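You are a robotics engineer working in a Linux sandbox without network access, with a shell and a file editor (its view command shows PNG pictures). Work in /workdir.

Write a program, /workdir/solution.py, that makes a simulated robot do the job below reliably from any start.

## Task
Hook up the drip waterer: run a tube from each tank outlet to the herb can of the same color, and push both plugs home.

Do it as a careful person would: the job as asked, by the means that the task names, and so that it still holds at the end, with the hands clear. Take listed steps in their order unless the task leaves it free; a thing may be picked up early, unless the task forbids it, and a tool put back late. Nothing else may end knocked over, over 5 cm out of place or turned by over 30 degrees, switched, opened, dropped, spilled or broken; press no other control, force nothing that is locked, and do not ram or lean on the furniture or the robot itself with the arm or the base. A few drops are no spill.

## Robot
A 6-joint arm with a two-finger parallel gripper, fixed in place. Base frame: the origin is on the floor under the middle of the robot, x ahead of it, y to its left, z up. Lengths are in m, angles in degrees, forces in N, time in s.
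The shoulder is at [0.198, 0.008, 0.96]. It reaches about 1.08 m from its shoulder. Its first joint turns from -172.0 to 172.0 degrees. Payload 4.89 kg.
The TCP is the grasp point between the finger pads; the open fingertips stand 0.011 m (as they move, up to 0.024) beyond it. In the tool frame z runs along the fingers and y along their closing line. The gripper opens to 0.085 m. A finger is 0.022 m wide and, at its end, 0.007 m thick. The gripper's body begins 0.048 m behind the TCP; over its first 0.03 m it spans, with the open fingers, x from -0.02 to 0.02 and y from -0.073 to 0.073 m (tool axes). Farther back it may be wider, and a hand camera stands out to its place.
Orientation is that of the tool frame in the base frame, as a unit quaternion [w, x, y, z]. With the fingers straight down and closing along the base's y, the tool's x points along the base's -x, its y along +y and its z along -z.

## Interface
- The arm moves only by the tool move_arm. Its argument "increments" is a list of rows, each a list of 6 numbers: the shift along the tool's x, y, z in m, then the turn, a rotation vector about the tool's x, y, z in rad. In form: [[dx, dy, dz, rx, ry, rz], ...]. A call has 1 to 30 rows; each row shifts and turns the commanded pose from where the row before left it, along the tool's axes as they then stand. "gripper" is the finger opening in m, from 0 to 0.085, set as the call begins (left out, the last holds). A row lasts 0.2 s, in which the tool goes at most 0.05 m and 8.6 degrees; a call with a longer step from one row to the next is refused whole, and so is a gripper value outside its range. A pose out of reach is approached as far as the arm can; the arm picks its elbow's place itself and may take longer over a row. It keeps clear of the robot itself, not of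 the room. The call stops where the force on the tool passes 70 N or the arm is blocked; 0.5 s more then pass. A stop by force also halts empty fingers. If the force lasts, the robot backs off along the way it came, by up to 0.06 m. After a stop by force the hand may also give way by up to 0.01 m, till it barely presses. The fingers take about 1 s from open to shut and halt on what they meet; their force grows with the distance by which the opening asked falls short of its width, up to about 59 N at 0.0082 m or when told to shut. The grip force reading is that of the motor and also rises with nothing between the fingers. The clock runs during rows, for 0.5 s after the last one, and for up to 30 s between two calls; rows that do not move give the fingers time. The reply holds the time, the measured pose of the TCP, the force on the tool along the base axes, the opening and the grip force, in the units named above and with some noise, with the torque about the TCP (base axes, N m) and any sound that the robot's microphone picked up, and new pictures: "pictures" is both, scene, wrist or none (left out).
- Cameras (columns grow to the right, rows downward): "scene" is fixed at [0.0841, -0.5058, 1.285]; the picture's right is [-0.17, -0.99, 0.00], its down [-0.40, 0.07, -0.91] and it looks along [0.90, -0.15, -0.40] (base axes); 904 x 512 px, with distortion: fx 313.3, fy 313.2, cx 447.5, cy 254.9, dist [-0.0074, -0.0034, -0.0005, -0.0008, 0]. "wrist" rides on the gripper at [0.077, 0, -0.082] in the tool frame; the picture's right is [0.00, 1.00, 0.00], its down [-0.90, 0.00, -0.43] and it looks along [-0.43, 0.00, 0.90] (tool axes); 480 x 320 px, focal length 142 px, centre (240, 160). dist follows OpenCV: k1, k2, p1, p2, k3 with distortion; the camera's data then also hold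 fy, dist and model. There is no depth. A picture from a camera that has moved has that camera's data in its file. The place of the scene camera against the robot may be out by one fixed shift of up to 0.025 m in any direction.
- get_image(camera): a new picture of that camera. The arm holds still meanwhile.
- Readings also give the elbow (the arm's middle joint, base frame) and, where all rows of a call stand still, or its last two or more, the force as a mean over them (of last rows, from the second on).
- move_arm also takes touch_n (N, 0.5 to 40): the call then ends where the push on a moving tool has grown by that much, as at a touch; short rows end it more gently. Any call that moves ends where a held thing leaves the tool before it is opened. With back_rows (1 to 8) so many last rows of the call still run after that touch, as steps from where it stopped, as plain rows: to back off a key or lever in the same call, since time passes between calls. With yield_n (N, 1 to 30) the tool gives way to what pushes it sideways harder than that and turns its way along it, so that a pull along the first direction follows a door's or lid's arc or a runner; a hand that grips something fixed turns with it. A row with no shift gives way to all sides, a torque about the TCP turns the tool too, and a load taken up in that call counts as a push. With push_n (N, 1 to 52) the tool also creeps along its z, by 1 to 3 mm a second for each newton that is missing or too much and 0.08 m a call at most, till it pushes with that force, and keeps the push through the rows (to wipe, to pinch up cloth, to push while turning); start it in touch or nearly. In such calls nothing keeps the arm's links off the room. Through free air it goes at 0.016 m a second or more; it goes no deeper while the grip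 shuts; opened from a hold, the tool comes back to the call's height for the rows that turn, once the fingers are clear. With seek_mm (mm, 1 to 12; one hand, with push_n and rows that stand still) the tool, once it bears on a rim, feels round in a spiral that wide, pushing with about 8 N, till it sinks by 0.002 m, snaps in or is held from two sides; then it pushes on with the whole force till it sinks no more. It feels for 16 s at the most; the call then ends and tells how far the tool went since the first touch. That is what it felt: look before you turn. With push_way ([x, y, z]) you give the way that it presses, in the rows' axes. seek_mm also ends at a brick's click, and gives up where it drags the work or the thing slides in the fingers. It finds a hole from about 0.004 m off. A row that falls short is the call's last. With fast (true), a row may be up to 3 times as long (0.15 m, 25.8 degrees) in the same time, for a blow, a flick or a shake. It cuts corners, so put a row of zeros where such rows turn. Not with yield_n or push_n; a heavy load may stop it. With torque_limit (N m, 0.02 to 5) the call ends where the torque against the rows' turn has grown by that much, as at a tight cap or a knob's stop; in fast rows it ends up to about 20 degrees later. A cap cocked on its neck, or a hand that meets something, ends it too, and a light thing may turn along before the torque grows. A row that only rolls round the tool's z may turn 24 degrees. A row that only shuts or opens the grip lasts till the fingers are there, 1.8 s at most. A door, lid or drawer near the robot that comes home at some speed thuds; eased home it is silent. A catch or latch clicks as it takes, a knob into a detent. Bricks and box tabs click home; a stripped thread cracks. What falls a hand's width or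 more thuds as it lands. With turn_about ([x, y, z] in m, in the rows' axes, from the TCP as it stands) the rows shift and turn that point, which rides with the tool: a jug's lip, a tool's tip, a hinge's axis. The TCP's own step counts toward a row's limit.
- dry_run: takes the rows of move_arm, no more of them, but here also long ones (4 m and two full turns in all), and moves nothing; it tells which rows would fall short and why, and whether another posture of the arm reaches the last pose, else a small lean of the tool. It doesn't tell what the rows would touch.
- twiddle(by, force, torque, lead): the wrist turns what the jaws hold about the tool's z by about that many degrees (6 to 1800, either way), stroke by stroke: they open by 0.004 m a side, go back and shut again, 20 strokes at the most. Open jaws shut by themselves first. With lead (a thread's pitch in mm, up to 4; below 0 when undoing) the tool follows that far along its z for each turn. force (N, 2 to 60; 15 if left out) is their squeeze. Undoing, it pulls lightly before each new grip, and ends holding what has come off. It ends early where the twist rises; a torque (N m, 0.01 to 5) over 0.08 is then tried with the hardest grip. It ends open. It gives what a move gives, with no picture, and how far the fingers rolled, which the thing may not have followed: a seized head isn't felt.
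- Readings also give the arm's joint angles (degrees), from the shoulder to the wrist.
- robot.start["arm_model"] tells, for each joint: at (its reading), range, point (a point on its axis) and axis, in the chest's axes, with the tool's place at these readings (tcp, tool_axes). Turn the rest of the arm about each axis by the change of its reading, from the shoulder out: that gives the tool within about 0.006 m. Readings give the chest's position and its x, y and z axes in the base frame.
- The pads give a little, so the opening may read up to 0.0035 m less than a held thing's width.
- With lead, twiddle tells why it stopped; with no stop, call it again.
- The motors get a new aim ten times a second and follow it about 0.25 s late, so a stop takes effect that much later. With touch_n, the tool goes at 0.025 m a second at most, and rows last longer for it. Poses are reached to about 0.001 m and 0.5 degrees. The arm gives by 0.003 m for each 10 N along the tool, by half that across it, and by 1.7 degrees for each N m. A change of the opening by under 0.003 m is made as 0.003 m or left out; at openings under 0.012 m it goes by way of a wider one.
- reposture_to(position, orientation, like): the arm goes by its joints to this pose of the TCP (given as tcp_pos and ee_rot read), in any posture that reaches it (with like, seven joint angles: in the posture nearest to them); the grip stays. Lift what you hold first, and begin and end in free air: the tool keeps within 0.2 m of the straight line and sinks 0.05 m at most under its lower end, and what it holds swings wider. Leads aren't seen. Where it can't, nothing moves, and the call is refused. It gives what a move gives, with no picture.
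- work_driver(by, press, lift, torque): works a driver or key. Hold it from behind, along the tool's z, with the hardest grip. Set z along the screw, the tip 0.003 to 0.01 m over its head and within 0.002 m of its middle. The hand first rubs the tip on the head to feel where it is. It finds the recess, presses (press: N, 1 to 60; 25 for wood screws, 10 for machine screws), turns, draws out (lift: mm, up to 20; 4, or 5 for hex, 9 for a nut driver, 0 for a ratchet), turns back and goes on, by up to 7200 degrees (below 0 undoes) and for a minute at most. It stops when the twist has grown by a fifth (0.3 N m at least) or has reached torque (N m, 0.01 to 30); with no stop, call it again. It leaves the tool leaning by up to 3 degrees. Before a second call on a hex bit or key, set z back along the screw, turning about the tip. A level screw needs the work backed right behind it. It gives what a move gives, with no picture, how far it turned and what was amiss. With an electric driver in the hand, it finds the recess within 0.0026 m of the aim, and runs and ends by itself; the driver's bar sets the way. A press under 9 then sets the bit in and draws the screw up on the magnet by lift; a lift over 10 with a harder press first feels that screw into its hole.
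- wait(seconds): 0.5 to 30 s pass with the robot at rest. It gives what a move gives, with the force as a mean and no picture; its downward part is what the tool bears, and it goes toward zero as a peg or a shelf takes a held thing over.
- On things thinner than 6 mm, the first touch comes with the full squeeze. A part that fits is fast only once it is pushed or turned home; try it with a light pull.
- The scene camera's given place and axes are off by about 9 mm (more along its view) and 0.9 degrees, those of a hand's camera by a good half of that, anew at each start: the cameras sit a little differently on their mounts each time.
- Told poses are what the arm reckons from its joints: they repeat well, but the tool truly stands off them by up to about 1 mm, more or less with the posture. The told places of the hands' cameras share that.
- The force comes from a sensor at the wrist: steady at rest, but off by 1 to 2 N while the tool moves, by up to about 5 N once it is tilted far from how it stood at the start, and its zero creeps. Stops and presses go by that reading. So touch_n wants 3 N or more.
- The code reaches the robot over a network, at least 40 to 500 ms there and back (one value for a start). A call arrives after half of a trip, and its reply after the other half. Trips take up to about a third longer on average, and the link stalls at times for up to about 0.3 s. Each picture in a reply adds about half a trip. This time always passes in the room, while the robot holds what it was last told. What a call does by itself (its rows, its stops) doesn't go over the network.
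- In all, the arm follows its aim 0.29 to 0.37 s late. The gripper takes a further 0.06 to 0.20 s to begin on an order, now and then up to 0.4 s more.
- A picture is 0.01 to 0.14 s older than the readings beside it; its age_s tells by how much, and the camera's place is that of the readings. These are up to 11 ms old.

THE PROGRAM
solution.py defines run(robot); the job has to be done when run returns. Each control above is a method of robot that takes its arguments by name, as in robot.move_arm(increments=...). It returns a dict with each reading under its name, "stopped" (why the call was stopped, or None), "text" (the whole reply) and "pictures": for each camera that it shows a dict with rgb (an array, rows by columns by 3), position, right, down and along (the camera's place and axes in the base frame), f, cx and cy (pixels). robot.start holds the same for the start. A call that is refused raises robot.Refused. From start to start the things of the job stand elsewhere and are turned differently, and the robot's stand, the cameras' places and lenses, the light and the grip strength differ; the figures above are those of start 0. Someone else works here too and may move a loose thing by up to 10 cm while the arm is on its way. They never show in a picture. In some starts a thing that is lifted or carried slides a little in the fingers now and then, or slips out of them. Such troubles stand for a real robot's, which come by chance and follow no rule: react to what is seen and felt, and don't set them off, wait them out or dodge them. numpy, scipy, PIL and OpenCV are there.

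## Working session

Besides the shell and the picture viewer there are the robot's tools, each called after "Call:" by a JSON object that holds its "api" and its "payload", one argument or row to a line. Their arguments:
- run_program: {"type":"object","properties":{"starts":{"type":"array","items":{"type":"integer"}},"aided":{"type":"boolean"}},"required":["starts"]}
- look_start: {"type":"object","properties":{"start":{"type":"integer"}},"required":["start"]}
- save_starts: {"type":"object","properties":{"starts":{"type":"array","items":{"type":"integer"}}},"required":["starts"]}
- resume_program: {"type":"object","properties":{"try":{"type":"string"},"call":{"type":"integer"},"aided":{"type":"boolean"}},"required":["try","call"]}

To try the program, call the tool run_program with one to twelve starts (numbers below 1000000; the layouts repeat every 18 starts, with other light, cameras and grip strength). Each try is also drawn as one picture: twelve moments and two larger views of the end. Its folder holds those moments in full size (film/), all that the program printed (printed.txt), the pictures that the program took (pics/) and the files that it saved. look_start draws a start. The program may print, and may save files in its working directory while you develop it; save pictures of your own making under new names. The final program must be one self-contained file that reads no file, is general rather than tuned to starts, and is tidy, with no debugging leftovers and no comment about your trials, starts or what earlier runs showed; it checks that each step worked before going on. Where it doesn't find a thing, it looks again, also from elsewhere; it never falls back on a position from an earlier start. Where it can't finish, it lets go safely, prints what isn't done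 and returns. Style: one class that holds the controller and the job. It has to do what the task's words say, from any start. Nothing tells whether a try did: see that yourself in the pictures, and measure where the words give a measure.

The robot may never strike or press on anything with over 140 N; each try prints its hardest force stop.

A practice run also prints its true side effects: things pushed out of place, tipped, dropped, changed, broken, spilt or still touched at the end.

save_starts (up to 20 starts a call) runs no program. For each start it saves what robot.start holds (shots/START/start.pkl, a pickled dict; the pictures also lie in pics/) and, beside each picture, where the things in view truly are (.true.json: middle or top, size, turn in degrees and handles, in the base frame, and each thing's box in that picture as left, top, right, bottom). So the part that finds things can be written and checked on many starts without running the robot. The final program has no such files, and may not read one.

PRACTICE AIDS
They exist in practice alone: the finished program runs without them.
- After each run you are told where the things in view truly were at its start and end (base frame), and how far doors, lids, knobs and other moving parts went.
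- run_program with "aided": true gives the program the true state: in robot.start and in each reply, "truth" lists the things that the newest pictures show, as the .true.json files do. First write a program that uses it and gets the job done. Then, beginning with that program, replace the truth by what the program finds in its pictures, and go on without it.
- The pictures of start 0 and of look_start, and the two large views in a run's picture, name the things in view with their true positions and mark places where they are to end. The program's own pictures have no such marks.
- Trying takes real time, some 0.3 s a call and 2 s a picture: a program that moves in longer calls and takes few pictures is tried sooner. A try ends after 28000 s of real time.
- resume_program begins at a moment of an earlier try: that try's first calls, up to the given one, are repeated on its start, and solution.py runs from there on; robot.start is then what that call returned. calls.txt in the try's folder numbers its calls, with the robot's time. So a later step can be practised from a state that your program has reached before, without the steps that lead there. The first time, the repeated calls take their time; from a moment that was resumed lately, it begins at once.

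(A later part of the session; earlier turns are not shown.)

```bash
cd /workdir && sed -n 1205,1700p solution.py
```

```text
                cost = near_edge * 40 + in_arcs * 150 + self.depth_in_arcs(poses[-1]) * 20 + crowding + too_far * 20
                options.append(Rec(cost=cost + 30 * max(lane[0, AHEAD] + 0.08, 0), poses=poses))
        best = min(options, key=lambda option: option.cost)
        return [self.within_reach(pose) for pose in best.poses]

    # Handling plugs and tubes

    def back_out(self, line):
        """Backs the hand out level from among the arcs, to behind this line; tells whether none held it back."""
        snags = self.snags_at(self.pose)
        way = snags[:, AHEAD].max() - line
        if way < 0.001 or snags[:, HEIGHT].min() > ARC_TOP or not self.hooked_up():
            return True
        return not self.travel(self.changed(self.pose, ahead=self.pose[AHEAD] - way), step=0.01, touch_n=7)["stopped"]

    def unhook(self, attempt):
        """Feels where a tube holds the hand back. A finger steps over it; a knuckle turns its way and dips under it."""
        force, moment = self.force, self.moment
        self.travel(self.changed(self.pose, ahead=self.pose[AHEAD] + 0.015), step=0.01, rest=5, touch_n=12)
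        misfit = np.linalg.norm(np.cross(SNAGS @ self.axes.T, force - self.force) - (moment - self.moment), axis=1)
        snag = np.argsort(misfit)[int(attempt % 4 == 3)]
        side = np.sign(SNAGS[snag, 1])
        if not side:
            self.travel(self.changed(self.pose, up=self.pose[HEIGHT] + 0.025), step=0.01, touch_n=12)
            return
        turn = np.clip(self.pose[TURN] + self.wrap(side * rad(75) - self.pose[TURN]), *self.turn_range(self.pose))
        ahead = min(self.snags_at(self.pose)[snag, AHEAD] - 0.04, -0.075)
        turned = self.changed(self.pose, ahead=ahead, turn=turn, tilt=0, roll=0)
        low = self.changed(turned, up=0.025, roll=-side * rad(20) * (attempt > 0 and ahead < -0.11))
        self.travel(self.within_reach(turned), self.within_reach(low), step=0.01, gripper=0.008, touch_n=8)

    def to_aisle(self, up=None):
        """Brings the hand out to the aisle, free of any tube that is in its way, and then to this height."""
        attempt = 0
        while not self.back_out(AISLE - 0.015):
            if attempt == 10:
                raise RuntimeError("a tube is caught on the hand")
            self.unhook(attempt)
            attempt += 1
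        back = self.changed(self.pose, ahead=min(self.pose[AHEAD], AISLE))
        self.travel(back, self.changed(back, up=up or back[HEIGHT]))

    def hover_over(self, pose, opening):
        """Comes in from the aisle to a little over this pose; gives the view from there, or None if it is stopped."""
        over = self.changed(pose, up=pose[HEIGHT] + HOVER)
        gate = self.within_reach(self.changed(over, ahead=min(over[AHEAD], AISLE)))
        if self.travel(self.changed(gate, up=max(self.pose[HEIGHT], gate[HEIGHT])), gripper=opening)["stopped"]:
            return None
        reply = self.travel(gate, over, rest=3, pictures="wrist")
        if reply["stopped"]:
            return None
        view = self.develop(self.view_after(reply))
        self.weigh([view])
        return view

    def lower_to(self, pose, short=0.0025):
        """Lowers the hand till it gets there or touches something; tells whether it came near enough."""
        self.travel(self.changed(pose, up=pose[HEIGHT] + 0.018))
        self.travel(pose, step=0.005, touch_n=7, rest=1)
        return self.pose[HEIGHT] < pose[HEIGHT] + short

    def let_go(self, opening):
        self.set_fingers(opening)
        self.travel(self.changed(self.pose, up=self.pose[HEIGHT] + HOVER), step=0.015)

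    def holds_plug(self):
        return 0.012 < self.gap < 0.017

    def raise_plug(self):
        """Lifts the plug in the fingers off the table and out from the arcs; if it is held back, sets it down again."""
        low = self.pose
        reply = self.travel(self.changed(low, up=RAIL_HEIGHT + 0.004), step=0.006, touch_n=9, rest=1)
        if self.holds_plug() and not reply["stopped"] and (not self.depth_in_arcs(self.pose) or self.back_out(-0.11)):
            return True
        self.travel(self.changed(low, up=self.pose[HEIGHT]))
        self.lower_to(low)
        return False

    def take_plug(self, grip):
        """Picks the plug up, if it still lies where it was seen."""
        plug, pose = grip.plug, grip.pose
        view = self.hover_over(pose, grip.opening)
        seen = self.find_plugs([view]) if view else []
        if any(np.linalg.norm(other.at - plug.at) < 0.009 + plug.up - PLUG_RADIUS for other in seen):
            if self.lower_to(pose, 0.006):
                self.set_fingers(0.0)
                if self.holds_plug() and self.raise_plug():
                    return True
            self.let_go(grip.opening)
        self.setbacks.append(plug.at)
        return False

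    def take_tube(self, hold):
        """Closes the fingers on a tube, if it still lies where it was seen."""
        view = self.hover_over(hold.pose, hold.opening)
        stretch = hold.at + self.footprint(0, hold.pose[TURN], 0, 0.006, (-0.006, 0.006))
        if view and self.sample(view, self.spot(*stretch.T, hold.pose[HEIGHT] - 0.004)[None], view.dark).max() > 0.4:
            if self.lower_to(hold.pose, 0.004):
                self.set_fingers(0.0)
                if 0.002 < self.gap < 0.0075:
                    return True
            self.let_go(hold.opening)
        self.setbacks.append(hold.at)
        return False

    def carry_to(self, socket):
        """Brings the plug in the hand before the socket, over the loose tubes and round the ones that are hooked up."""
        home = self.socket_pose(socket, self.pose[TILT])
        before = self.changed(home, ahead=home[AHEAD] - STANDOFF)
        crowded = self.under_arcs(self.pose[RIGHT], home[RIGHT])
        back = self.changed(self.pose, ahead=min(self.pose[AHEAD], AISLE + 0.015 if crowded else -0.06))
        if socket < SOCKETS:
            high = 0.085 if abs(home[RIGHT] - back[RIGHT]) > 0.04 else back[HEIGHT]
            way = [back, self.changed(back, up=high), self.changed(home, ahead=back[AHEAD], up=high),
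                   self.changed(home, ahead=back[AHEAD], up=back[HEIGHT])]
        else:
            can = next(self.seat(can) for can, outlet in self.outlet_of.items() if outlet == socket)
            right = can[RIGHT] + np.clip(back[RIGHT] - can[RIGHT], -0.07, 0.07)
            way = [back, self.changed(home, ahead=-0.11, right=right, up=0.12, roll=0),
                   self.changed(home, ahead=-0.06, right=right, up=0.19, roll=0),
                   self.changed(home, ahead=0.03, up=0.195), self.changed(before, up=0.18)]
        reply = self.travel(*map(self.within_reach, way), before, step=0.025, rest=1)
        return not reply["stopped"] and self.holds_plug()

    def line_up(self, socket):
        """Looks how the plug sits in the fingers; gives the pose in which it would be home, or None."""
        home = self.socket_pose(socket, self.pose[TILT])
        if home is None:
            return None
        before = self.changed(home, ahead=home[AHEAD] - STANDOFF)
        view = self.view_after(self.travel(before, rest=2, pictures="wrist"))
        seen = self.measure_plug(view, before[:3], rad(np.arange(-40, 41, 2)))
        if not self.holds_plug() or seen.score < 0.55:
            return None
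        if abs(seen.pitch) < rad(7) and abs(seen.offset) < 0.003:
            return home
        along = np.clip(seen.offset, -0.002, 0.002) * seen.way[AHEAD]
        shift = np.array([along, 0, (seen.offset - along * seen.way[AHEAD]) / seen.way[HEIGHT]])
        pos, axes = self.tool_at(home)
        in_hand = (self.spot(*(home[:3] + shift)) - pos) @ axes
        home = self.socket_pose(socket, home[TILT] - seen.pitch * (abs(seen.pitch) > rad(5)))
        if home is None or not rad(-5) < home[TILT] < rad(50):
            return None
        pos, axes = self.tool_at(home)
        home[:3] += self.seat(socket) - self.local(pos + axes @ in_hand)
        return home if self.clearance(self.changed(home, ahead=home[AHEAD] - 0.002), 0.015, socket) > 0 else None

    def push_in(self, socket, idle, hardest):
        """Pushes ahead, a little harder each time, till the plug snaps in or the fingers near the face; then eases off.

        Tells whether it snapped.
        """
        snaps = self.snaps
        for _ in range(12):
            load = self.load_since(idle)
            depth = self.true_pose()[AHEAD] - self.seat(socket)[AHEAD]
            if self.snaps > snaps or -load[AHEAD] > hardest or depth > 0.0035:
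                break
            if self.nudge([0.004, *np.clip(load[1:] * GIVE, -0.002, 0.002)], rows=2, rest=2)["stopped"]:
                break
        self.ease(idle)
        return self.snaps > snaps

    def resists_tug(self, idle):
        """Whether the plug in the hand sticks in the hole when it is drawn back a little."""
        self.nudge([-0.003, 0, 0], rows=2, rest=2)
        resists = self.load_since(idle)[AHEAD] > 3
        self.nudge([0.003, 0, 0], rows=2, rest=2)
        return resists

    def press_home(self, socket, home, retry):
        """Feels for the hole with the plug in the hand and pushes it in; tells whether it snapped.

        A plug that sticks halfway is left in the hole for a moment, to be gripped anew and straight.
        """
        if self.travel(self.changed(home, ahead=home[AHEAD] - 0.015), step=0.005, rest=2, touch_n=7)["stopped"]:
            return False
        idle, snaps = self.force, self.snaps
        ahead = self.axes.T @ self.heading(self.frame[3])
        reply = self.run_rows([STILL] * 10, push_n=10, push_way=ahead.tolist(), seek_mm=6)
        self.ease(idle, keep=8)
        if self.snaps > snaps or self.push_in(socket, idle, 42):
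            return True
        deep = self.holds_plug() and self.pose[AHEAD] > home[AHEAD] - 0.0055
        if not deep or not (retry or "sank" in (reply["stopped"] or "") or self.resists_tug(idle)):
            return False
        self.set_fingers(0.022)
        straight = self.socket_pose(socket, home[TILT])
        self.travel(self.changed(straight, ahead=straight[AHEAD] - 0.006), step=0.004, rest=1)
        self.set_fingers(0.0)
        return self.snaps > snaps or (self.holds_plug() and self.push_in(socket, idle, 52))

    def pull_out(self, way):
        """Draws the hand straight back from a socket; tells whether the plug came along, and opens if it did not."""
        pops = self.pops
        reply = self.nudge([-way, 0, 0], rows=round(way / 0.0025), rest=2)
        if reply["stopped"] or not self.holds_plug():
            self.let_go(0.028)
            return False
        self.pops = pops
        return True

    def insert(self, socket):
        """Gets the plug in the hand home, in up to three tries; tells whether it is fast there."""
        for retry in range(3):
            home = self.line_up(socket)
            if home is None:
                return False
            if self.press_home(socket, home, retry):
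                return True
            if not self.pull_out(STANDOFF):
                if not self.take_seated_plug(socket, 0.004):
                    return False
                if self.push_in(socket, self.force, 52) or not self.pull_out(STANDOFF):
                    return True
        return False

    def plug_in(self, grip):
        """Takes a plug off the table and pushes it home. If that fails it is laid back on the table."""
        if not self.take_plug(grip):
            return False
        if self.carry_to(grip.socket) and self.insert(grip.socket):
            self.filled.add(grip.socket)
            self.let_go(0.025)
            return True
        self.lay_down(grip.pose)
        return False

    def lay_down(self, pose):
        """Takes what is left in the hand away from the waterer and lays it on the table."""
        if 0.1 < self.pose[HEIGHT] < 0.195:
            self.travel(self.changed(self.pose, up=0.195))
        if self.shut and self.gap > 0.002:
            back = self.changed(self.pose, ahead=min(self.pose[AHEAD], -0.06 if self.pose[HEIGHT] < 0.1 else -0.11))
            pose = self.changed(pose, up=PLUG_RADIUS + 0.001, tilt=self.pose[TILT])
            over = self.changed(pose, up=RAIL_HEIGHT + 0.004)
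            self.travel(back, self.within_reach(self.changed(over, ahead=min(over[AHEAD], back[AHEAD]))), over)
            self.lower_to(pose)
            self.let_go(0.026)

    def take_seated_plug(self, socket, out=0.0):
        """Closes the fingers on the plug in a socket, which stands out by this much; tells whether they hold it."""
        poses = (self.socket_pose(socket, tilt) for tilt in rad([18, 24, 30, 35]))
        home = next((pose for pose in poses if pose is not None), None)
        if home is None:
            return False
        self.to_aisle(home[HEIGHT] + HOVER)
        pose = self.changed(home, ahead=home[AHEAD] - out)
        if self.hover_over(pose, 0.028) and self.lower_to(pose):
            self.set_fingers(0.0)
            if self.holds_plug():
                self.run_rows([STILL] * 2)
                return True
        self.let_go(0.028)
        return False

    def press_again(self, socket, out):
        """Pushes on a plug that may have come loose in its socket; tells whether it snapped in anew."""
        if not self.take_seated_plug(socket, np.clip(out, 0.002, 0.008)):
            return False
        snapped = self.push_in(socket, self.force, 45)
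        self.let_go(0.025)
        return snapped

    def unplug(self, socket):
        """Pulls the plug out of a socket; tells whether it is in the hand."""
        if not self.take_seated_plug(socket) or not self.pull_out(0.035):
            return False
        self.filled.discard(socket)
        self.last_can = None
        if socket < SOCKETS:
            self.back_out(-0.11)
        else:
            self.travel(self.changed(self.pose, up=self.pose[HEIGHT] + HOVER), step=0.01, touch_n=7)
        return True

    def draw_aside(self, scene, plug, side):
        """Moves a plug that the fingers can't get at to a free place, by its tube.

        Where the tube's two legs cross, the upper one is lifted over the other.
        """
        crossed = plug.over_partner != 0 and plug.partner is not scene.seated
        if crossed and (plug.over_partner < 0) != (self.in_vain % 3 == 2):
            plug = plug.partner
        hold = self.plan_hold(scene, plug, 0.075 if crossed else 0.015)
        if hold.risk > 14:
            return False
        swing = self.plan_swing(scene, hold, side)
        if not self.take_tube(hold):
            return False
        way = np.array(swing.way)
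        way[:, HEIGHT] += 0.65 * hold.behind * crossed
        if self.clearance(np.r_[plug.at, plug.up, plug.turn, 0, 0], 0.02) < 0.004:
            way[:2, HEIGHT] = self.pose[HEIGHT] + 0.004
        self.travel(*way, step=0.006, touch_n=7)
        self.lower_to(self.changed(self.pose, up=PLUG_RADIUS + 0.001))
        self.let_go(hold.opening)
        return True

    def lift_off(self, scene, hold):
        """Lifts a tube by its bend till both legs hang clear of the tube beneath, and lays it down away from that."""
        landing = self.plan_landing(scene, hold)
        if landing.cost > 12 or not self.take_tube(hold):
            return False
        low, touch = self.pose, landing.touch
        forward = np.clip(-0.14 - low[AHEAD], 0, 0.09) * self.unit(low[TURN])
        up = [np.r_[low[:2] + share * forward, height, low[TURN], lean * touch[TILT], 0]
              for share, height, lean in ((0.2, 0.07, 0.6), (0.6, 0.14, 1), (1, 0.19, 1), (1, 0.28, 1))]
        across = self.unit(low[TURN] + np.pi / 2)
        free_leg = np.sign((hold.plug.partner.course[round(hold.behind / STRIDE) - 8, :2] - hold.at) @ across)
        along, aside = self.unit(touch[TURN]), free_leg * self.unit(touch[TURN] + np.pi / 2)
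        down = [np.r_[touch[:2] - back * along + side * aside, height, touch[TURN], lean * touch[TILT], 0]
                for back, side, height, lean in ((0, 0.02, 0.27, 1), (0, 0.02, 0.205, 1), (0.005, -0.025, 0.18, 1),
                                                 (0.03, -0.025, 0.13, 0.9), (0.07, -0.02, 0.08, 0.6),
                                                 (0.10, -0.02, 0.035, 0.27), (0.115, -0.02, 0.025, 0))]
        if not self.travel(*map(self.within_reach, up + down[:1]), step=0.012, rest=6)["stopped"]:
            if not self.travel(*map(self.within_reach, down[1:]), step=0.012)["stopped"]:
                self.lower_to(self.changed(self.pose, up=0.011))
        self.let_go(hold.opening)
        self.travel(self.changed(self.pose, tilt=0))
        return True

    def pull_free(self, tubes, flipped=False, behind=0.0):
        """Pulls the tube in the hand up and back till it hangs free, and lays it down clear of these tubes."""
        start = self.changed(self.pose, tilt=0, roll=0)
        for sway in (0, 0.05, -0.05):
            way = [self.changed(start, ahead=ahead, right=np.clip(start[RIGHT] + sway, -0.25, 0.25), up=up)
                   for ahead, up in ((-0.17, 0.11), (-0.21, 0.25), (-0.23, 0.47)) if up > self.pose[HEIGHT] - 0.03]
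            stopped = self.travel(*map(self.within_reach, way), step=0.008, touch_n=4)["stopped"]
            if self.gap < 0.002:
                return
            if not stopped:
                top, *down = self.plan_lane(tubes, flipped, behind)
                abreast = self.within_reach(self.changed(top, ahead=self.pose[AHEAD], up=self.pose[HEIGHT]))
                if not self.travel(abreast, top, step=0.015, rest=10)["stopped"]:
                    self.travel(*down, step=0.012)
                break
            self.travel(self.changed(self.pose, up=self.pose[HEIGHT] - 0.04))
        else:
            self.travel(self.changed(self.pose, ahead=-0.13, up=0.06))
        self.lower_to(self.changed(self.pose, up=PLUG_RADIUS + 0.001))
        self.let_go(0.026)

    # The job

    def free_side(self, right):
        """The side of this place on which the row of cans is still to be filled."""
        done = [self.seat(socket)[RIGHT] for socket in self.filled if socket < SOCKETS]
        return 1 if right > np.mean(done or [0]) else -1

    def start_tube(self, scene):
        """Takes one step toward getting the next tube's first plug into a can's socket."""
        astray = [plug for plug in scene.loose if plug.partner is None or plug.course[:, HEIGHT].max() > 0.03]
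        starts = self.plan_starts(scene)
        if starts and not astray and self.in_vain % 5 == 4:
            astray = min(starts, key=lambda start: start.wish).plug.tube.ends
        pull = self.plan_pull(scene, astray)
        if pull.risk < 8 + self.in_vain and self.in_vain % 5 != 3:
            if self.take_tube(pull) if pull.behind else self.take_plug(pull):
                others = [tube for tube in scene.tubes if all(tube is not plug.tube for plug in astray)]
                self.pull_free(others, pull.flipped, pull.behind)
            return
        if not starts:
            return
        best, wished = starts[0], min(starts, key=lambda start: start.wish + 0.1 * min(start.grip.risk, 10))
        if best.grip.risk > 4 + self.in_vain or best.cost > wished.wish + 3 + self.in_vain:
            self.draw_aside(scene, wished.plug, 0)
            return
        self.strangers = best.plug.odds
        self.plug_in(best.grip)

    def finish_tube(self, scene, can):
        """Takes one step toward getting the other plug of this can's tube into its tank outlet."""
        own, plug = scene.seated.tube, scene.seated.partner
        self.strangers = [(other, 0.6 * odds) for other, odds in scene.seated.odds]
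        singles = [other for other in scene.loose if other.partner is None]
        if plug is None and len(singles) == 1 and len(scene.loose) == 2 * SOCKETS - len(self.filled):
            plug = singles[0]
            plug.doubt = 0.0
        if (plug is None and self.in_vain > 0) or self.in_vain > 8:
            if self.unplug(can):
                self.pull_free([tube for tube in scene.tubes if len(tube.ends) == 2 and tube is not own])
            return
        if plug is None:
            return
        lift = self.plan_lift(scene)
        if lift.risk < 9 and self.in_vain < 5 and self.lift_off(scene, lift):
            return
        if lift.risk < 9 and self.in_vain < 3:
            return
        grip = self.plan_grip(scene, plug, self.outlet_of[can])
        if grip.risk > 4 + 0.5 * self.in_vain or plug.doubt > 0.2 + 0.1 * self.in_vain:
            self.draw_aside(scene, plug, self.free_side(self.seat(can)[RIGHT]))
        elif self.plug_in(grip):
            self.last_can, self.strangers = can, []

    def still_on_table(self, plug):
        """Whether the tube from a plug in a can's socket still has its bend on the table and ends in a loose plug."""
        middle = plug.course[round(0.14 / STRIDE):round(0.24 / STRIDE)]
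        return plug.partner is not None and middle[:, HEIGHT].max() < 0.02 and middle[:, AHEAD].min() < -0.14

    def look_at_seats(self):
        """By how much each plug that should be home stands out of its socket; infinite where none is seen."""
        self.to_aisle(0.23)
        fits = {socket: [] for socket in self.filled}
        for right in (-0.17, -0.085, 0, 0.085, 0.17)[::1 if self.pose[RIGHT] < 0 else -1]:
            pose = self.within_reach(np.array([0.02, right, 0.23, 0, rad(12), 0]))
            abreast = self.changed(pose, ahead=min(self.pose[AHEAD], pose[AHEAD]))
            view = self.view_after(self.travel(abreast, pose, rest=2, gripper=0.085, pictures="wrist"))
            for socket in fits:
                if abs(self.seat(socket)[RIGHT] - right) < 0.12:
                    fits[socket].append(self.measure_plug(view, self.seat(socket), [0.0]))
        self.to_aisle()
        out = {}
        for socket, seen in fits.items():
            best = max(fit.score for fit in seen)
            readings = [-fit.offset / fit.way[AHEAD] for fit in seen if fit.score > best - 0.06]
            out[socket] = np.mean(readings) if best > 0.5 else np.inf
        return out

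    def check_seats(self):
        """Makes sure that the plugs are home, also any that was heard to come loose; tells whether all was well."""
        out = self.look_at_seats()
        unexplained, self.pops, fine = self.pops, 0, not self.pops
        for socket in sorted(out, key=out.get, reverse=True)[:3]:
            if out[socket] == np.inf:
                self.filled.discard(socket)
                self.last_can, unexplained, fine = None, unexplained - 1, False
            elif (unexplained > 0 or out[socket] > 0.0045) and self.press_again(socket, out[socket]):
                unexplained, fine = unexplained - 1, False
        return fine and not self.pops

    def take_step(self):
        """Looks at the table and does the next thing: ends the tube that is begun, mends a wrong one, or begins one."""
        for can, outlet in self.outlet_of.items():
            if can in self.filled and outlet not in self.filled:
                return self.finish_tube(self.look_over_table(can), can)
        stray = [outlet for can, outlet in self.outlet_of.items() if outlet in self.filled and can not in self.filled]
        scene = self.look_over_table(self.last_can)
        if scene.seated and self.still_on_table(scene.seated):
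            stray.append(self.outlet_of[self.last_can])
        if not stray:
            self.start_tube(self.read_table(scene.views, None) if scene.seated and scene.seated.partner else scene)
        elif self.unplug(stray[0]):
            self.pull_free([tube for tube in scene.tubes if len(tube.ends) == 2])

    def hook_up_all(self):
        """Tells whether all tubes are hooked up and their plugs were seen to be home."""
        for _ in range(80):
            before = set(self.filled)
            if len(self.filled) < 2 * SOCKETS and not self.pops:
                self.take_step()
            elif self.check_seats() and len(self.filled) == 2 * SOCKETS:
                return True
            self.in_vain = self.in_vain + 1 if self.filled == before else 0
            if self.in_vain > 14:
                break
        return False

    def withdraw(self):
        """Lays down what is still in the hand and takes the hand clear of the waterer."""
        try:
            self.lay_down(self.changed(self.pose, ahead=AISLE, roll=0))
            self.to_aisle(0.23)
        except (self.robot.Refused, RuntimeError) as trouble:
            print("The hand is not clear:", trouble)

    def work(self):
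        done = False
        try:
            done = self.survey() and self.hook_up_all()
        except Exception as trouble:
            print("Stopped:", trouble)
        if self.pose is not None:
            self.withdraw()
        missing = [can + 1 for can in range(SOCKETS) if can not in self.hooked_up()]
        if done:
            print("All tubes are hooked up.")
        elif self.frame is None:
            print("Not done: the waterer was not found, so no tube is hooked up.")
        elif missing:
            print(f"Not done: cans {missing}, counted from the left, are not hooked up.")
        else:
            print("Not done: a plug may not be home.")


def run(robot):
    DripWatererJob(robot).work()
```

```bash
cd /workdir && cp solution.py keep/final_v8.py && md5sum solution.py
```

```text
f42e6375120cf34526d1371aed3edc22  solution.py
```

Call:
{"api": "run_program", "payload": {
  "starts": [108,109,110,111,112,113,114,115,116,117,118,119],
  "aided": false
}}

```text
start 108: the program ran to its end; ended at 1601 s after 589 calls; force stops 0; side effects: none; picture: runs/036_start108/film.png
truly, at the start (base frame, m): drip tube middle [0.51, 0.044, 0.743]; tube plug middle [0.615, 0.024, 0.747], turned -111.0 degrees; tube plug middle [0.601, -0.014, 0.747], turned -111.0 degrees; drip tube middle [0.534, -0.17, 0.743]; tube plug middle [0.626, -0.115, 0.747], turned -70.0 degrees; tube plug middle [0.64, -0.153, 0.747], turned -70.0 degrees; drip tube middle [0.466, -0.236, 0.743]; tube plug middle [0.569, -0.206, 0.747], turned -84.0 degrees; tube plug middle [0.573, -0.246, 0.747], turned -84.0 degrees; drip tube middle [0.555, -0.298, 0.745]; tube plug middle [0.642, -0.234, 0.747], turned -62.0 degrees; tube plug middle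 [0.658, -0.27, 0.747], turned -64.0 degrees; drip tube middle [0.549, -0.368, 0.744]; tube plug middle [0.652, -0.375, 0.747], turned -107.0 degrees; tube plug middle [0.65, -0.414, 0.747], turned -105.0 degrees; drip tube middle [0.449, -0.514, 0.743]
truly, at the end (base frame, m): drip tube middle [0.652, -0.192, 0.842]; tube plug middle [0.77, -0.241, 0.898], turned -91.0 degrees; tube plug middle [0.67, -0.113, 0.774], turned -89.0 degrees; drip tube middle [0.653, -0.115, 0.839]; tube plug middle [0.77, -0.113, 0.898], turned -90.0 degrees; tube plug middle [0.67, -0.177, 0.774], turned -90.0 degrees; drip tube middle [0.657, -0.341, 0.839]; tube plug middle [0.67, -0.241, 0.774], turned -90.0 degrees; tube plug middle [0.77, -0.369, 0.898], turned -90.0 degrees; drip tube middle [0.662, -0.447, 0.842]; tube plug middle [0.67, -0.369, 0.774], turned 90.0 degrees; tube plug middle [0.77, -0.497, 0.898], turned 89.0 degrees; drip tube middle [0.639, -0.228, 0.844]; tube plug middle [0.67, -0.305, 0.774], turned -91.0 degrees; tube plug middle [0.77, -0.178, 0.898], turned -88.0 degrees; drip tube middle [0.636, -0.345, 0.832]
All tubes are hooked up.

start 109: the program ran to its end; ended at 1571 s after 606 calls; force stops 0; side effects: none; picture: runs/036_start109/film.png
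truly, at the start (base frame, m): drip tube middle [0.377, -0.319, 0.744]; tube plug middle [0.435, -0.407, 0.748], turned -157.0 degrees; tube plug middle [0.407, -0.422, 0.747], turned -154.0 degrees; drip tube middle [0.442, -0.399, 0.743]; tube plug middle [0.521, -0.471, 0.747], turned -144.0 degrees; tube plug middle [0.49, -0.496, 0.747], turned -143.0 degrees; drip tube middle [0.227, -0.53, 0.743]; tube plug middle [0.333, -0.537, 0.747], turned -99.0 degrees; tube plug middle [0.326, -0.576, 0.747], turned -99.0 degrees; drip tube middle [0.147, -0.563, 0.746]; tube plug middle [0.253, -0.589, 0.747], turned 82.0 degrees; tube plug middle [0.237, -0.603, 0.749], turned 56.0 degrees; drip tube middle [0.109, -0.607, 0.743]; tube plug middle [0.211, -0.632, 0.747], turned -119.0 degrees; tube plug middle [0.191, -0.685, 0.747], turned -124.0 degrees; drip tube middle [0.046, -0.586, 0.744]
truly, at the end (base frame, m): drip tube middle [0.415, -0.507, 0.835]; tube plug middle [0.5, -0.588, 0.898], turned -135.0 degrees; tube plug middle [0.384, -0.563, 0.774], turned -135.0 degrees; drip tube middle [0.351, -0.559, 0.84]; tube plug middle [0.409, -0.679, 0.898], turned -135.0 degrees; tube plug middle [0.429, -0.518, 0.774], turned -134.0 degrees; drip tube middle [0.275, -0.657, 0.84]; tube plug middle [0.319, -0.77, 0.898], turned -136.0 degrees; tube plug middle [0.339, -0.609, 0.774], turned -134.0 degrees; drip tube middle [0.242, -0.665, 0.848]; tube plug middle [0.364, -0.725, 0.898], turned 47.0 degrees; tube plug middle [0.203, -0.744, 0.774], turned 44.0 degrees; drip tube middle [0.174, -0.722, 0.841]; tube plug middle [0.274, -0.815, 0.898], turned -136.0 degrees; tube plug middle [0.158, -0.79, 0.774], turned -135.0 degrees; drip tube middle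 [0.331, -0.576, 0.843]
All tubes are hooked up.

start 110: the program ran to its end; ended at 1360 s after 485 calls; force stops 0; side effects: none; picture: runs/036_start110/film.png
truly, at the start (base frame, m): drip tube middle [0.735, -0.123, 0.742]; tube plug middle [0.787, -0.217, 0.747], turned -162.0 degrees; tube plug middle [0.749, -0.229, 0.747], turned -162.0 degrees; drip tube middle [0.55, -0.234, 0.743]; tube plug middle [0.655, -0.254, 0.747], turned -111.0 degrees; tube plug middle [0.641, -0.291, 0.747], turned -111.0 degrees; drip tube middle [0.356, -0.27, 0.743]; tube plug middle [0.447, -0.326, 0.748], turned -132.0 degrees; tube plug middle [0.421, -0.356, 0.747], turned -132.0 degrees; drip tube middle [0.455, -0.324, 0.743]; tube plug middle [0.52, -0.41, 0.747], turned -153.0 degrees; tube plug middle [0.484, -0.428, 0.747], turned -153.0 degrees; drip tube middle [0.321, -0.401, 0.743]; tube plug middle [0.411, -0.459, 0.747], turned -134.0 degrees; tube plug middle [0.383, -0.488, 0.747], turned -134.0 degrees; drip tube middle [0.273, -0.501, 0.743]
truly, at the end (base frame, m): drip tube middle [0.629, -0.292, 0.838]; tube plug middle [0.712, -0.376, 0.898], turned -135.0 degrees; tube plug middle [0.596, -0.351, 0.774], turned -136.0 degrees; drip tube middle [0.57, -0.363, 0.83]; tube plug middle [0.667, -0.422, 0.898], turned -135.0 degrees; tube plug middle [0.506, -0.442, 0.774], turned -135.0 degrees; drip tube middle [0.467, -0.435, 0.848]; tube plug middle [0.531, -0.557, 0.898], turned 45.0 degrees; tube plug middle [0.55, -0.396, 0.774], turned 46.0 degrees; drip tube middle [0.381, -0.527, 0.841]; tube plug middle [0.44, -0.648, 0.898], turned -133.0 degrees; tube plug middle [0.46, -0.487, 0.774], turned -134.0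 degrees; drip tube middle [0.554, -0.345, 0.832]; tube plug middle [0.641, -0.306, 0.774], turned -135.0 degrees; tube plug middle [0.622, -0.467, 0.898], turned -135.0 degrees; drip tube middle [0.467, -0.471, 0.834]
All tubes are hooked up.

start 111: the program ran to its end; ended at 1470 s after 494 calls; force stops 0; side effects: none; picture: runs/036_start111/film.png
truly, at the start (base frame, m): drip tube middle [0.572, -0.274, 0.743]; tube plug middle [0.642, -0.355, 0.747], turned -150.0 degrees; tube plug middle [0.608, -0.375, 0.747], turned -150.0 degrees; drip tube middle [0.47, -0.283, 0.743]; tube plug middle [0.53, -0.372, 0.747], turned -156.0 degrees; tube plug middle [0.493, -0.388, 0.747], turned -156.0 degrees; drip tube middle [0.426, -0.414, 0.743]; tube plug middle [0.52, -0.464, 0.747], turned -128.0 degrees; tube plug middle [0.496, -0.496, 0.747], turned -128.0 degrees; drip tube middle [0.359, -0.457, 0.743]; tube plug middle [0.436, -0.532, 0.747], turned -145.0 degrees; tube plug middle [0.404, -0.555, 0.747], turned -145.0 degrees; drip tube middle [0.29, -0.492, 0.743]; tube plug middle [0.339, -0.588, 0.747], turned -164.0 degrees; tube plug middle [0.3, -0.599, 0.747], turned -164.0 degrees; drip tube middle [0.164, -0.605, 0.743]
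truly, at the end (base frame, m): drip tube middle [0.494, -0.486, 0.841]; tube plug middle [0.551, -0.608, 0.898], turned -136.0 degrees; tube plug middle [0.57, -0.447, 0.774], turned -134.0 degrees; drip tube middle [0.555, -0.436, 0.841]; tube plug middle [0.641, -0.518, 0.898], turned -135.0 degrees; tube plug middle [0.525, -0.492, 0.774], turned -135.0 degrees; drip tube middle [0.417, -0.589, 0.837]; tube plug middle [0.461, -0.699, 0.898], turned -136.0 degrees; tube plug middle [0.48, -0.538, 0.774], turned -134.0 degrees; drip tube middle [0.317, -0.652, 0.839]; tube plug middle [0.415, -0.744, 0.898], turned -135.0 degrees; tube plug middle [0.299, -0.719, 0.774], turned -136.0 degrees; drip tube middle [0.472, -0.505, 0.844]; tube plug middle [0.435, -0.583, 0.774], turned -136.0 degrees; tube plug middle [0.596, -0.563, 0.898], turned -135.0 degrees; drip tube middle [0.31, -0.691, 0.834]
All tubes are hooked up.

start 112: the program ran to its end; ended at 1518 s after 579 calls; force stops 0; side effects: none; picture: runs/036_start112/film.png
truly, at the start (base frame, m): drip tube middle [0.673, 0.21, 0.743]; tube plug middle [0.779, 0.196, 0.747], turned -108.0 degrees; tube plug middle [0.767, 0.158, 0.747], turned -108.0 degrees; drip tube middle [0.586, -0.007, 0.743]; tube plug middle [0.676, 0.051, 0.747], turned -68.0 degrees; tube plug middle [0.691, 0.014, 0.747], turned -68.0 degrees; drip tube middle [0.55, -0.111, 0.743]; tube plug middle [0.634, -0.044, 0.747], turned -63.0 degrees; tube plug middle [0.653, -0.08, 0.747], turned -63.0 degrees; drip tube middle [0.532, -0.196, 0.744]; tube plug middle [0.619, -0.134, 0.747], turned -64.0 degrees; tube plug middle [0.63, -0.157, 0.748], turned -58.0 degrees; drip tube middle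 [0.567, -0.221, 0.744]; tube plug middle [0.674, -0.218, 0.747], turned -99.0 degrees; tube plug middle [0.669, -0.254, 0.747], turned -98.0 degrees; drip tube middle [0.564, -0.349, 0.745]
truly, at the end (base frame, m): drip tube middle [0.702, -0.042, 0.842]; tube plug middle [0.82, -0.091, 0.898], turned -91.0 degrees; tube plug middle [0.72, 0.037, 0.774], turned -89.0 degrees; drip tube middle [0.703, 0.036, 0.838]; tube plug middle [0.819, 0.037, 0.898], turned -90.0 degrees; tube plug middle [0.72, -0.027, 0.774], turned -90.0 degrees; drip tube middle [0.708, -0.194, 0.832]; tube plug middle [0.72, -0.091, 0.774], turned -90.0 degrees; drip tube middle [0.705, -0.294, 0.844]; tube plug middle [0.82, -0.347, 0.898], turned 90.0 degrees; tube plug middle [0.72, -0.219, 0.774], turned 90.0 degrees; drip tube middle [0.69, -0.076, 0.845]; tube plug middle [0.72, -0.155, 0.774], turned -91.0 degrees; tube plug middle [0.82, -0.027, 0.898], turned -89.0 degrees; drip tube middle [0.697, -0.19, 0.825]; tube plug middle [0.72, -0.283, 0.774], turned -91.0 degrees
All tubes are hooked up.

start 113: the program ran to its end; ended at 42 s after 36 calls; force stops 0; side effects: none; picture: runs/036_start113/film.png
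truly, at the start (base frame, m): drip tube middle [0.325, -0.366, 0.743]; tube plug middle [0.411, -0.43, 0.747], turned -137.0 degrees; tube plug middle [0.381, -0.458, 0.747], turned -137.0 degrees; drip tube middle [0.27, -0.397, 0.743]; tube plug middle [0.345, -0.482, 0.747], turned -149.0 degrees; tube plug middle [0.282, -0.504, 0.747], turned -159.0 degrees; drip tube middle [0.239, -0.505, 0.743]; tube plug middle [0.323, -0.571, 0.747], turned -138.0 degrees; tube plug middle [0.293, -0.599, 0.747], turned -140.0 degrees; drip tube middle [0.121, -0.53, 0.743]; tube plug middle [0.209, -0.591, 0.747], turned -136.0 degrees; tube plug middle [0.18, -0.619, 0.747], turned -136.0 degrees; drip tube middle [0.126, -0.633, 0.743]; tube plug middle [0.2, -0.71, 0.747], turned -147.0 degrees; tube plug middle [0.167, -0.732, 0.747], turned -147.0 degrees; drip tube middle [0.05, -0.808, 0.743]
truly, at the end (base frame, m): drip tube middle [0.434, -0.285, 0.743]; drip tube middle [0.325, -0.366, 0.743]; tube plug middle [0.411, -0.43, 0.747], turned -137.0 degrees; tube plug middle [0.381, -0.458, 0.747], turned -137.0 degrees; drip tube middle [0.27, -0.397, 0.743]; tube plug middle [0.345, -0.482, 0.747], turned -149.0 degrees; tube plug middle [0.282, -0.504, 0.747], turned -159.0 degrees; drip tube middle [0.239, -0.505, 0.743]; tube plug middle [0.323, -0.571, 0.747], turned -138.0 degrees; tube plug middle [0.293, -0.599, 0.747], turned -140.0 degrees; drip tube middle [0.121, -0.53, 0.743]; tube plug middle [0.209, -0.591, 0.747], turned -136.0 degrees; tube plug middle [0.18, -0.619, 0.747], turned -136.0 degrees; drip tube middle [0.126, -0.633, 0.743]; tube plug middle [0.2, -0.71, 0.747], turned -147.0 degrees; tube plug middle [0.167, -0.732, 0.747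], turned -147.0 degrees
Not done: the waterer was not found, so no tube is hooked up.

start 114: the program ran to its end; ended at 1619 s after 543 calls; force stops 0; side effects: none; picture: runs/036_start114/film.png
truly, at the start (base frame, m): drip tube middle [0.69, -0.241, 0.743]; tube plug middle [0.783, -0.295, 0.747], turned -131.0 degrees; tube plug middle [0.757, -0.325, 0.747], turned -131.0 degrees; drip tube middle [0.557, -0.264, 0.743]; tube plug middle [0.625, -0.347, 0.747], turned -151.0 degrees; tube plug middle [0.59, -0.366, 0.747], turned -151.0 degrees; drip tube middle [0.497, -0.344, 0.743]; tube plug middle [0.577, -0.415, 0.747], turned -142.0 degrees; tube plug middle [0.546, -0.439, 0.747], turned -142.0 degrees; drip tube middle [0.436, -0.405, 0.743]; tube plug middle [0.508, -0.484, 0.747], turned -149.0 degrees; tube plug middle [0.474, -0.505, 0.747], turned -149.0 degrees; drip tube middle [0.325, -0.416, 0.743]; tube plug middle [0.386, -0.504, 0.747], turned -156.0 degrees; tube plug middle [0.349, -0.52, 0.747], turned -156.0 degrees; drip tube middle [0.304, -0.515, 0.743]
truly, at the end (base frame, m): drip tube middle [0.564, -0.415, 0.843]; tube plug middle [0.622, -0.538, 0.898], turned -135.0 degrees; tube plug middle [0.641, -0.376, 0.774], turned -134.0 degrees; drip tube middle [0.474, -0.507, 0.841]; tube plug middle [0.531, -0.628, 0.898], turned -135.0 degrees; tube plug middle [0.551, -0.467, 0.774], turned -134.0 degrees; drip tube middle [0.569, -0.432, 0.832]; tube plug middle [0.667, -0.492, 0.898], turned -135.0 degrees; tube plug middle [0.506, -0.512, 0.774], turned -135.0 degrees; drip tube middle [0.395, -0.61, 0.835]; tube plug middle [0.441, -0.719, 0.898], turned -136.0 degrees; tube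 plug middle [0.46, -0.558, 0.774], turned -134.0 degrees; drip tube middle [0.623, -0.372, 0.847]; tube plug middle [0.596, -0.422, 0.774], turned -136.0 degrees; tube plug middle [0.712, -0.447, 0.898], turned -134.0 degrees; drip tube middle [0.449, -0.528, 0.845]
All tubes are hooked up.

start 115: the program ran to its end; ended at 1425 s after 512 calls; force stops 0; side effects: none; picture: runs/036_start115/film.png
truly, at the start (base frame, m): drip tube middle [0.528, -0.038, 0.743]; tube plug middle [0.627, -0.079, 0.747], turned -124.0 degrees; tube plug middle [0.605, -0.113, 0.747], turned -124.0 degrees; drip tube middle [0.539, -0.203, 0.743]; tube plug middle [0.643, -0.175, 0.747], turned -85.0 degrees; tube plug middle [0.646, -0.215, 0.747], turned -85.0 degrees; drip tube middle [0.484, -0.294, 0.743]; tube plug middle [0.573, -0.234, 0.747], turned -67.0 degrees; tube plug middle [0.589, -0.271, 0.747], turned -67.0 degrees; drip tube middle [0.474, -0.38, 0.744]; tube plug middle [0.568, -0.333, 0.747], turned -74.0 degrees; tube plug middle [0.58, -0.362, 0.748], turned -71.0 degrees; drip tube middle [0.519, -0.415, 0.744]; tube plug middle [0.628, -0.435, 0.747], turned -108.0 degrees; tube plug middle [0.605, -0.474, 0.747], turned -111.0 degrees; drip tube middle [0.542, -0.56, 0.743]
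truly, at the end (base frame, m): drip tube middle [0.65, -0.163, 0.841]; tube plug middle [0.77, -0.163, 0.898], turned -90.0 degrees; tube plug middle [0.67, -0.227, 0.774], turned -90.0 degrees; drip tube middle [0.636, -0.393, 0.831]; tube plug middle [0.77, -0.355, 0.898], turned -91.0 degrees; tube plug middle [0.67, -0.483, 0.774], turned -91.0 degrees; drip tube middle [0.662, -0.373, 0.835]; tube plug middle [0.77, -0.419, 0.898], turned -91.0 degrees; tube plug middle [0.669, -0.291, 0.774], turned -89.0 degrees; drip tube middle [0.644, -0.243, 0.84]; tube plug middle [0.77, -0.291, 0.897], turned -91.0 degrees; tube plug middle [0.67, -0.163, 0.774], turned -89.0 degrees; drip tube middle [0.647, -0.269, 0.835]; tube plug middle [0.67, -0.355, 0.774], turned -91.0 degrees; tube plug middle [0.77, -0.227, 0.898], turned -90.0 degrees; drip tube middle [0.657, -0.519, 0.836]
All tubes are hooked up.

start 116: the program ran to its end; ended at 1417 s after 471 calls; force stops 0; side effects: none; picture: runs/036_start116/film.png
truly, at the start (base frame, m): drip tube middle [0.611, 0.136, 0.743]; tube plug middle [0.718, 0.121, 0.747], turned -109.0 degrees; tube plug middle [0.705, 0.083, 0.747], turned -109.0 degrees; drip tube middle [0.528, 0.048, 0.743]; tube plug middle [0.635, 0.046, 0.747], turned -101.0 degrees; tube plug middle [0.628, 0.007, 0.747], turned -101.0 degrees; drip tube middle [0.53, -0.095, 0.743]; tube plug middle [0.628, -0.052, 0.747], turned -77.0 degrees; tube plug middle [0.638, -0.091, 0.747], turned -77.0 degrees; drip tube middle [0.592, -0.175, 0.743]; tube plug middle [0.694, -0.14, 0.747], turned -82.0 degrees; tube plug middle [0.699, -0.18, 0.747], turned -82.0 degrees; drip tube middle [0.567, -0.239,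 0.743]; tube plug middle [0.674, -0.237, 0.747], turned -100.0 degrees; tube plug middle [0.667, -0.277, 0.747], turned -100.0 degrees; drip tube middle [0.666, -0.408, 0.743]
truly, at the end (base frame, m): drip tube middle [0.703, -0.044, 0.84]; tube plug middle [0.82, -0.091, 0.898], turned -91.0 degrees; tube plug middle [0.72, 0.037, 0.774], turned -89.0 degrees; drip tube middle [0.703, 0.034, 0.841]; tube plug middle [0.82, 0.037, 0.898], turned -90.0 degrees; tube plug middle [0.72, -0.027, 0.774], turned -90.0 degrees; drip tube middle [0.712, -0.301, 0.834]; tube plug middle [0.82, -0.347, 0.898], turned -91.0 degrees; tube plug middle [0.72, -0.219, 0.774], turned -89.0 degrees; drip tube middle [0.72, -0.193, 0.821]; tube plug middle [0.719, -0.091, 0.774], turned -89.0 degrees; tube plug middle [0.82, -0.219, 0.898], turned -90.0 degrees; drip tube middle [0.691, -0.074, 0.843]; tube plug middle [0.72, -0.155, 0.774], turned -91.0 degrees; tube plug middle [0.82, -0.027, 0.898], turned -91.0 degrees; drip tube middle [0.715, -0.28, 0.839]
All tubes are hooked up.

start 117: the program ran to its end; ended at 1498 s after 517 calls; force stops 0; side effects: none; picture: runs/036_start117/film.png
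truly, at the start (base frame, m): drip tube middle [0.032, 0.841, 0.743]; tube plug middle [0.134, 0.874, 0.747], turned -83.0 degrees; tube plug middle [0.139, 0.834, 0.747], turned -83.0 degrees; drip tube middle [0.102, 0.694, 0.743]; tube plug middle [0.186, 0.76, 0.747], turned -63.0 degrees; tube plug middle [0.205, 0.725, 0.747], turned -63.0 degrees; drip tube middle [0.148, 0.628, 0.743]; tube plug middle [0.237, 0.688, 0.747], turned -67.0 degrees; tube plug middle [0.253, 0.651, 0.747], turned -67.0 degrees; drip tube middle [0.256, 0.568, 0.743]; tube plug middle [0.325, 0.65, 0.747], turned -51.0 degrees; tube plug middle [0.351, 0.62, 0.747], turned -51.0 degrees; drip tube middle [0.311, 0.478, 0.743]; tube plug middle [0.385, 0.556, 0.747], turned -54.0 degrees; tube plug middle [0.409, 0.523, 0.747], turned -54.0 degrees; drip tube middle [0.421, 0.417, 0.743]
truly, at the end (base frame, m): drip tube middle [0.276, 0.713, 0.84]; tube plug middle [0.397, 0.763, 0.898], turned -46.0 degrees; tube plug middle [0.236, 0.782, 0.774], turned -44.0 degrees; drip tube middle [0.225, 0.767, 0.842]; tube plug middle [0.306, 0.853, 0.898], turned -45.0 degrees; tube plug middle [0.28, 0.737, 0.774], turned -45.0 degrees; drip tube middle [0.439, 0.528, 0.84]; tube plug middle [0.532, 0.627, 0.898], turned -45.0 degrees; tube plug middle [0.507, 0.511, 0.774], turned -46.0 degrees; drip tube middle [0.375, 0.597, 0.83]; tube plug middle [0.442, 0.717, 0.898], turned -45.0 degrees; tube plug middle [0.462, 0.556, 0.774], turned -46.0 degrees; drip tube middle [0.389, 0.613, 0.834]; tube plug middle [0.326, 0.692, 0.774], turned -45.0 degrees; tube plug middle [0.487, 0.672, 0.898], turned -45.0 degrees; drip tube middle [0.294, 0.685, 0.841]
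All tubes are hooked up.

start 118: the program ran to its end; ended at 1569 s after 578 calls; force stops 0; side effects: none; picture: runs/036_start118/film.png
truly, at the start (base frame, m): drip tube middle [0.535, 0.448, 0.743]; tube plug middle [0.636, 0.483, 0.747], turned -81.0 degrees; tube plug middle [0.642, 0.444, 0.747], turned -81.0 degrees; drip tube middle [0.528, 0.373, 0.743]; tube plug middle [0.631, 0.404, 0.747], turned -84.0 degrees; tube plug middle [0.635, 0.364, 0.747], turned -84.0 degrees; drip tube middle [0.547, 0.264, 0.744]; tube plug middle [0.638, 0.323, 0.748], turned -68.0 degrees; tube plug middle [0.654, 0.281, 0.748], turned -68.0 degrees; drip tube middle [0.588, 0.254, 0.745]; tube plug middle [0.696, 0.232, 0.747], turned -113.0 degrees; tube plug middle [0.668, 0.18, 0.747], turned -122.0 degrees; drip tube middle [0.556, 0.169, 0.743]; tube plug middle [0.654, 0.126, 0.747], turned -125.0 degrees; tube plug middle [0.631, 0.093, 0.747], turned -125.0 degrees; drip tube middle [0.527, -0.015, 0.743]
truly, at the end (base frame, m): drip tube middle [0.691, 0.306, 0.842]; tube plug middle [0.82, 0.259, 0.898], turned -92.0 degrees; tube plug middle [0.72, 0.387, 0.774], turned -89.0 degrees; drip tube middle [0.708, 0.296, 0.832]; tube plug middle [0.82, 0.323, 0.898], turned -90.0 degrees; tube plug middle [0.72, 0.195, 0.774], turned -90.0 degrees; drip tube middle [0.705, 0.392, 0.843]; tube plug middle [0.72, 0.323, 0.774], turned 89.0 degrees; tube plug middle [0.82, 0.387, 0.898], turned 90.0 degrees; drip tube middle [0.687, 0.168, 0.83]; tube plug middle [0.72, 0.259, 0.774], turned -90.0 degrees; tube plug middle [0.82, 0.131, 0.898], turned -89.0 degrees; drip tube middle [0.692, 0.049, 0.84]; tube plug middle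 [0.82, 0.003, 0.897], turned -92.0 degrees; tube plug middle [0.72, 0.131, 0.774], turned -89.0 degrees; drip tube middle [0.71, 0.146, 0.837]
All tubes are hooked up.

start 119: the program ran to its end; ended at 1534 s after 484 calls; force stops 0; side effects: none; picture: runs/036_start119/film.png
truly, at the start (base frame, m): drip tube middle [0.659, 0.286, 0.743]; tube plug middle [0.743, 0.353, 0.747], turned -62.0 degrees; tube plug middle [0.762, 0.317, 0.747], turned -62.0 degrees; drip tube middle [0.583, 0.174, 0.743]; tube plug middle [0.687, 0.201, 0.747], turned -86.0 degrees; tube plug middle [0.69, 0.162, 0.747], turned -86.0 degrees; drip tube middle [0.566, 0.093, 0.743]; tube plug middle [0.672, 0.112, 0.747], turned -91.0 degrees; tube plug middle [0.671, 0.072, 0.747], turned -91.0 degrees; drip tube middle [0.597, -0.029, 0.743]; tube plug middle [0.701, 0.0, 0.747], turned -85.0 degrees; tube plug middle [0.704, -0.04, 0.747], turned -85.0 degrees; drip tube middle [0.565, -0.095, 0.743]; tube plug middle [0.671, -0.084, 0.747], turned -94.0 degrees; tube plug middle [0.668, -0.124, 0.747], turned -94.0 degrees; drip tube middle [0.574, -0.179, 0.743]
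truly, at the end (base frame, m): drip tube middle [0.693, 0.104, 0.839]; tube plug middle [0.82, 0.059, 0.897], turned -90.0 degrees; tube plug middle [0.72, 0.187, 0.774], turned -89.0 degrees; drip tube middle [0.702, 0.191, 0.836]; tube plug middle [0.82, 0.187, 0.898], turned -90.0 degrees; tube plug middle [0.72, 0.123, 0.774], turned -91.0 degrees; drip tube middle [0.712, -0.022, 0.835]; tube plug middle [0.82, -0.069, 0.898], turned -91.0 degrees; tube plug middle [0.72, 0.059, 0.774], turned -89.0 degrees; drip tube middle [0.683, -0.139, 0.84]; tube plug middle [0.82, -0.133, 0.898], turned -88.0 degrees; tube plug middle [0.719, -0.197, 0.774], turned -90.0 degrees; drip tube middle [0.691, 0.075, 0.844]; tube plug middle [0.72, -0.005, 0.774], turned -91.0 degrees; tube plug middle [0.82, 0.123, 0.898], turned -90.0 degrees; drip tube middle [0.706, -0.169, 0.837]
All tubes are hooked up.
```

```bash
cd /workdir; ls runs/036_start113 runs/036_start113/pics; cat runs/036_start113/calls.txt | cut -c1-200
```

```text
runs/036_start113:
calls.txt
film
film.png
pics
printed.txt
solution.py

runs/036_start113/pics:
000_scene.json
000_scene.png
000_wrist.json
000_wrist.png
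001_wrist.json
001_wrist.png
002_wrist.json
002_wrist.png
003_wrist.json
003_wrist.png
004_wrist.json
004_wrist.png
005_wrist.json
005_wrist.png
007_wrist.json
007_wrist.png
008_wrist.json
008_wrist.png
009_wrist.json
009_wrist.png
010_wrist.json
010_wrist.png
011_wrist.json
011_wrist.png
013_wrist.json
013_wrist.png
014_wrist.json
014_wrist.png
015_wrist.json
015_wrist.png
016_wrist.json
016_wrist.png
017_wrist.json
017_wrist.png
019_wrist.json
019_wrist.png
020_wrist.json
020_wrist.png
021_wrist.json
021_wrist.png
022_wrist.json
022_wrist.png
023_wrist.json
023_wrist.png
025_wrist.json
025_wrist.png
026_wrist.json
026_wrist.png
027_wrist.json
027_wrist.png
028_wrist.json
028_wrist.png
030_wrist.json
030_wrist.png
031_wrist.json
031_wrist.png
032_wrist.json
032_wrist.png
033_wrist.json
033_wrist.png
034_wrist.json
034_wrist.png
036_wrist.json
036_wrist.png
037_wrist.json
037_wrist.png
038_wrist.json
038_wrist.png
039_wrist.json
039_wrist.png
040_wrist.json
040_wrist.png
042_wrist.json
042_wrist.png
043_wrist.json
043_wrist.png
1 0.9 s move_arm
2 1.8 s move_arm
3 3.2 s move_arm
4 4.4 s move_arm
5 5.6 s move_arm
6 6.9 s move_arm
7 7.8 s move_arm
8 8.7 s move_arm
9 10.1 s move_arm
10 11.2 s move_arm
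11 12.5 s move_arm
12 13.7 s move_arm
13 14.6 s move_arm
14 15.6 s move_arm
15 16.9 s move_arm
16 18.2 s move_arm
17 19.5 s move_arm
18 20.7 s move_arm
19 21.6 s move_arm
20 22.6 s move_arm
21 23.9 s move_arm
22 25.2 s move_arm
23 26.4 s move_arm
24 28.2 s move_arm
25 29.4 s move_arm
26 30.3 s move_arm
27 31.6 s move_arm
28 32.9 s move_arm
29 34.1 s move_arm
30 35.3 s move_arm
31 36.2 s move_arm
32 37.2 s move_arm
33 38.5 s move_arm
34 39.7 s move_arm
35 40.9 s move_arm
36 42.1 s move_arm
```

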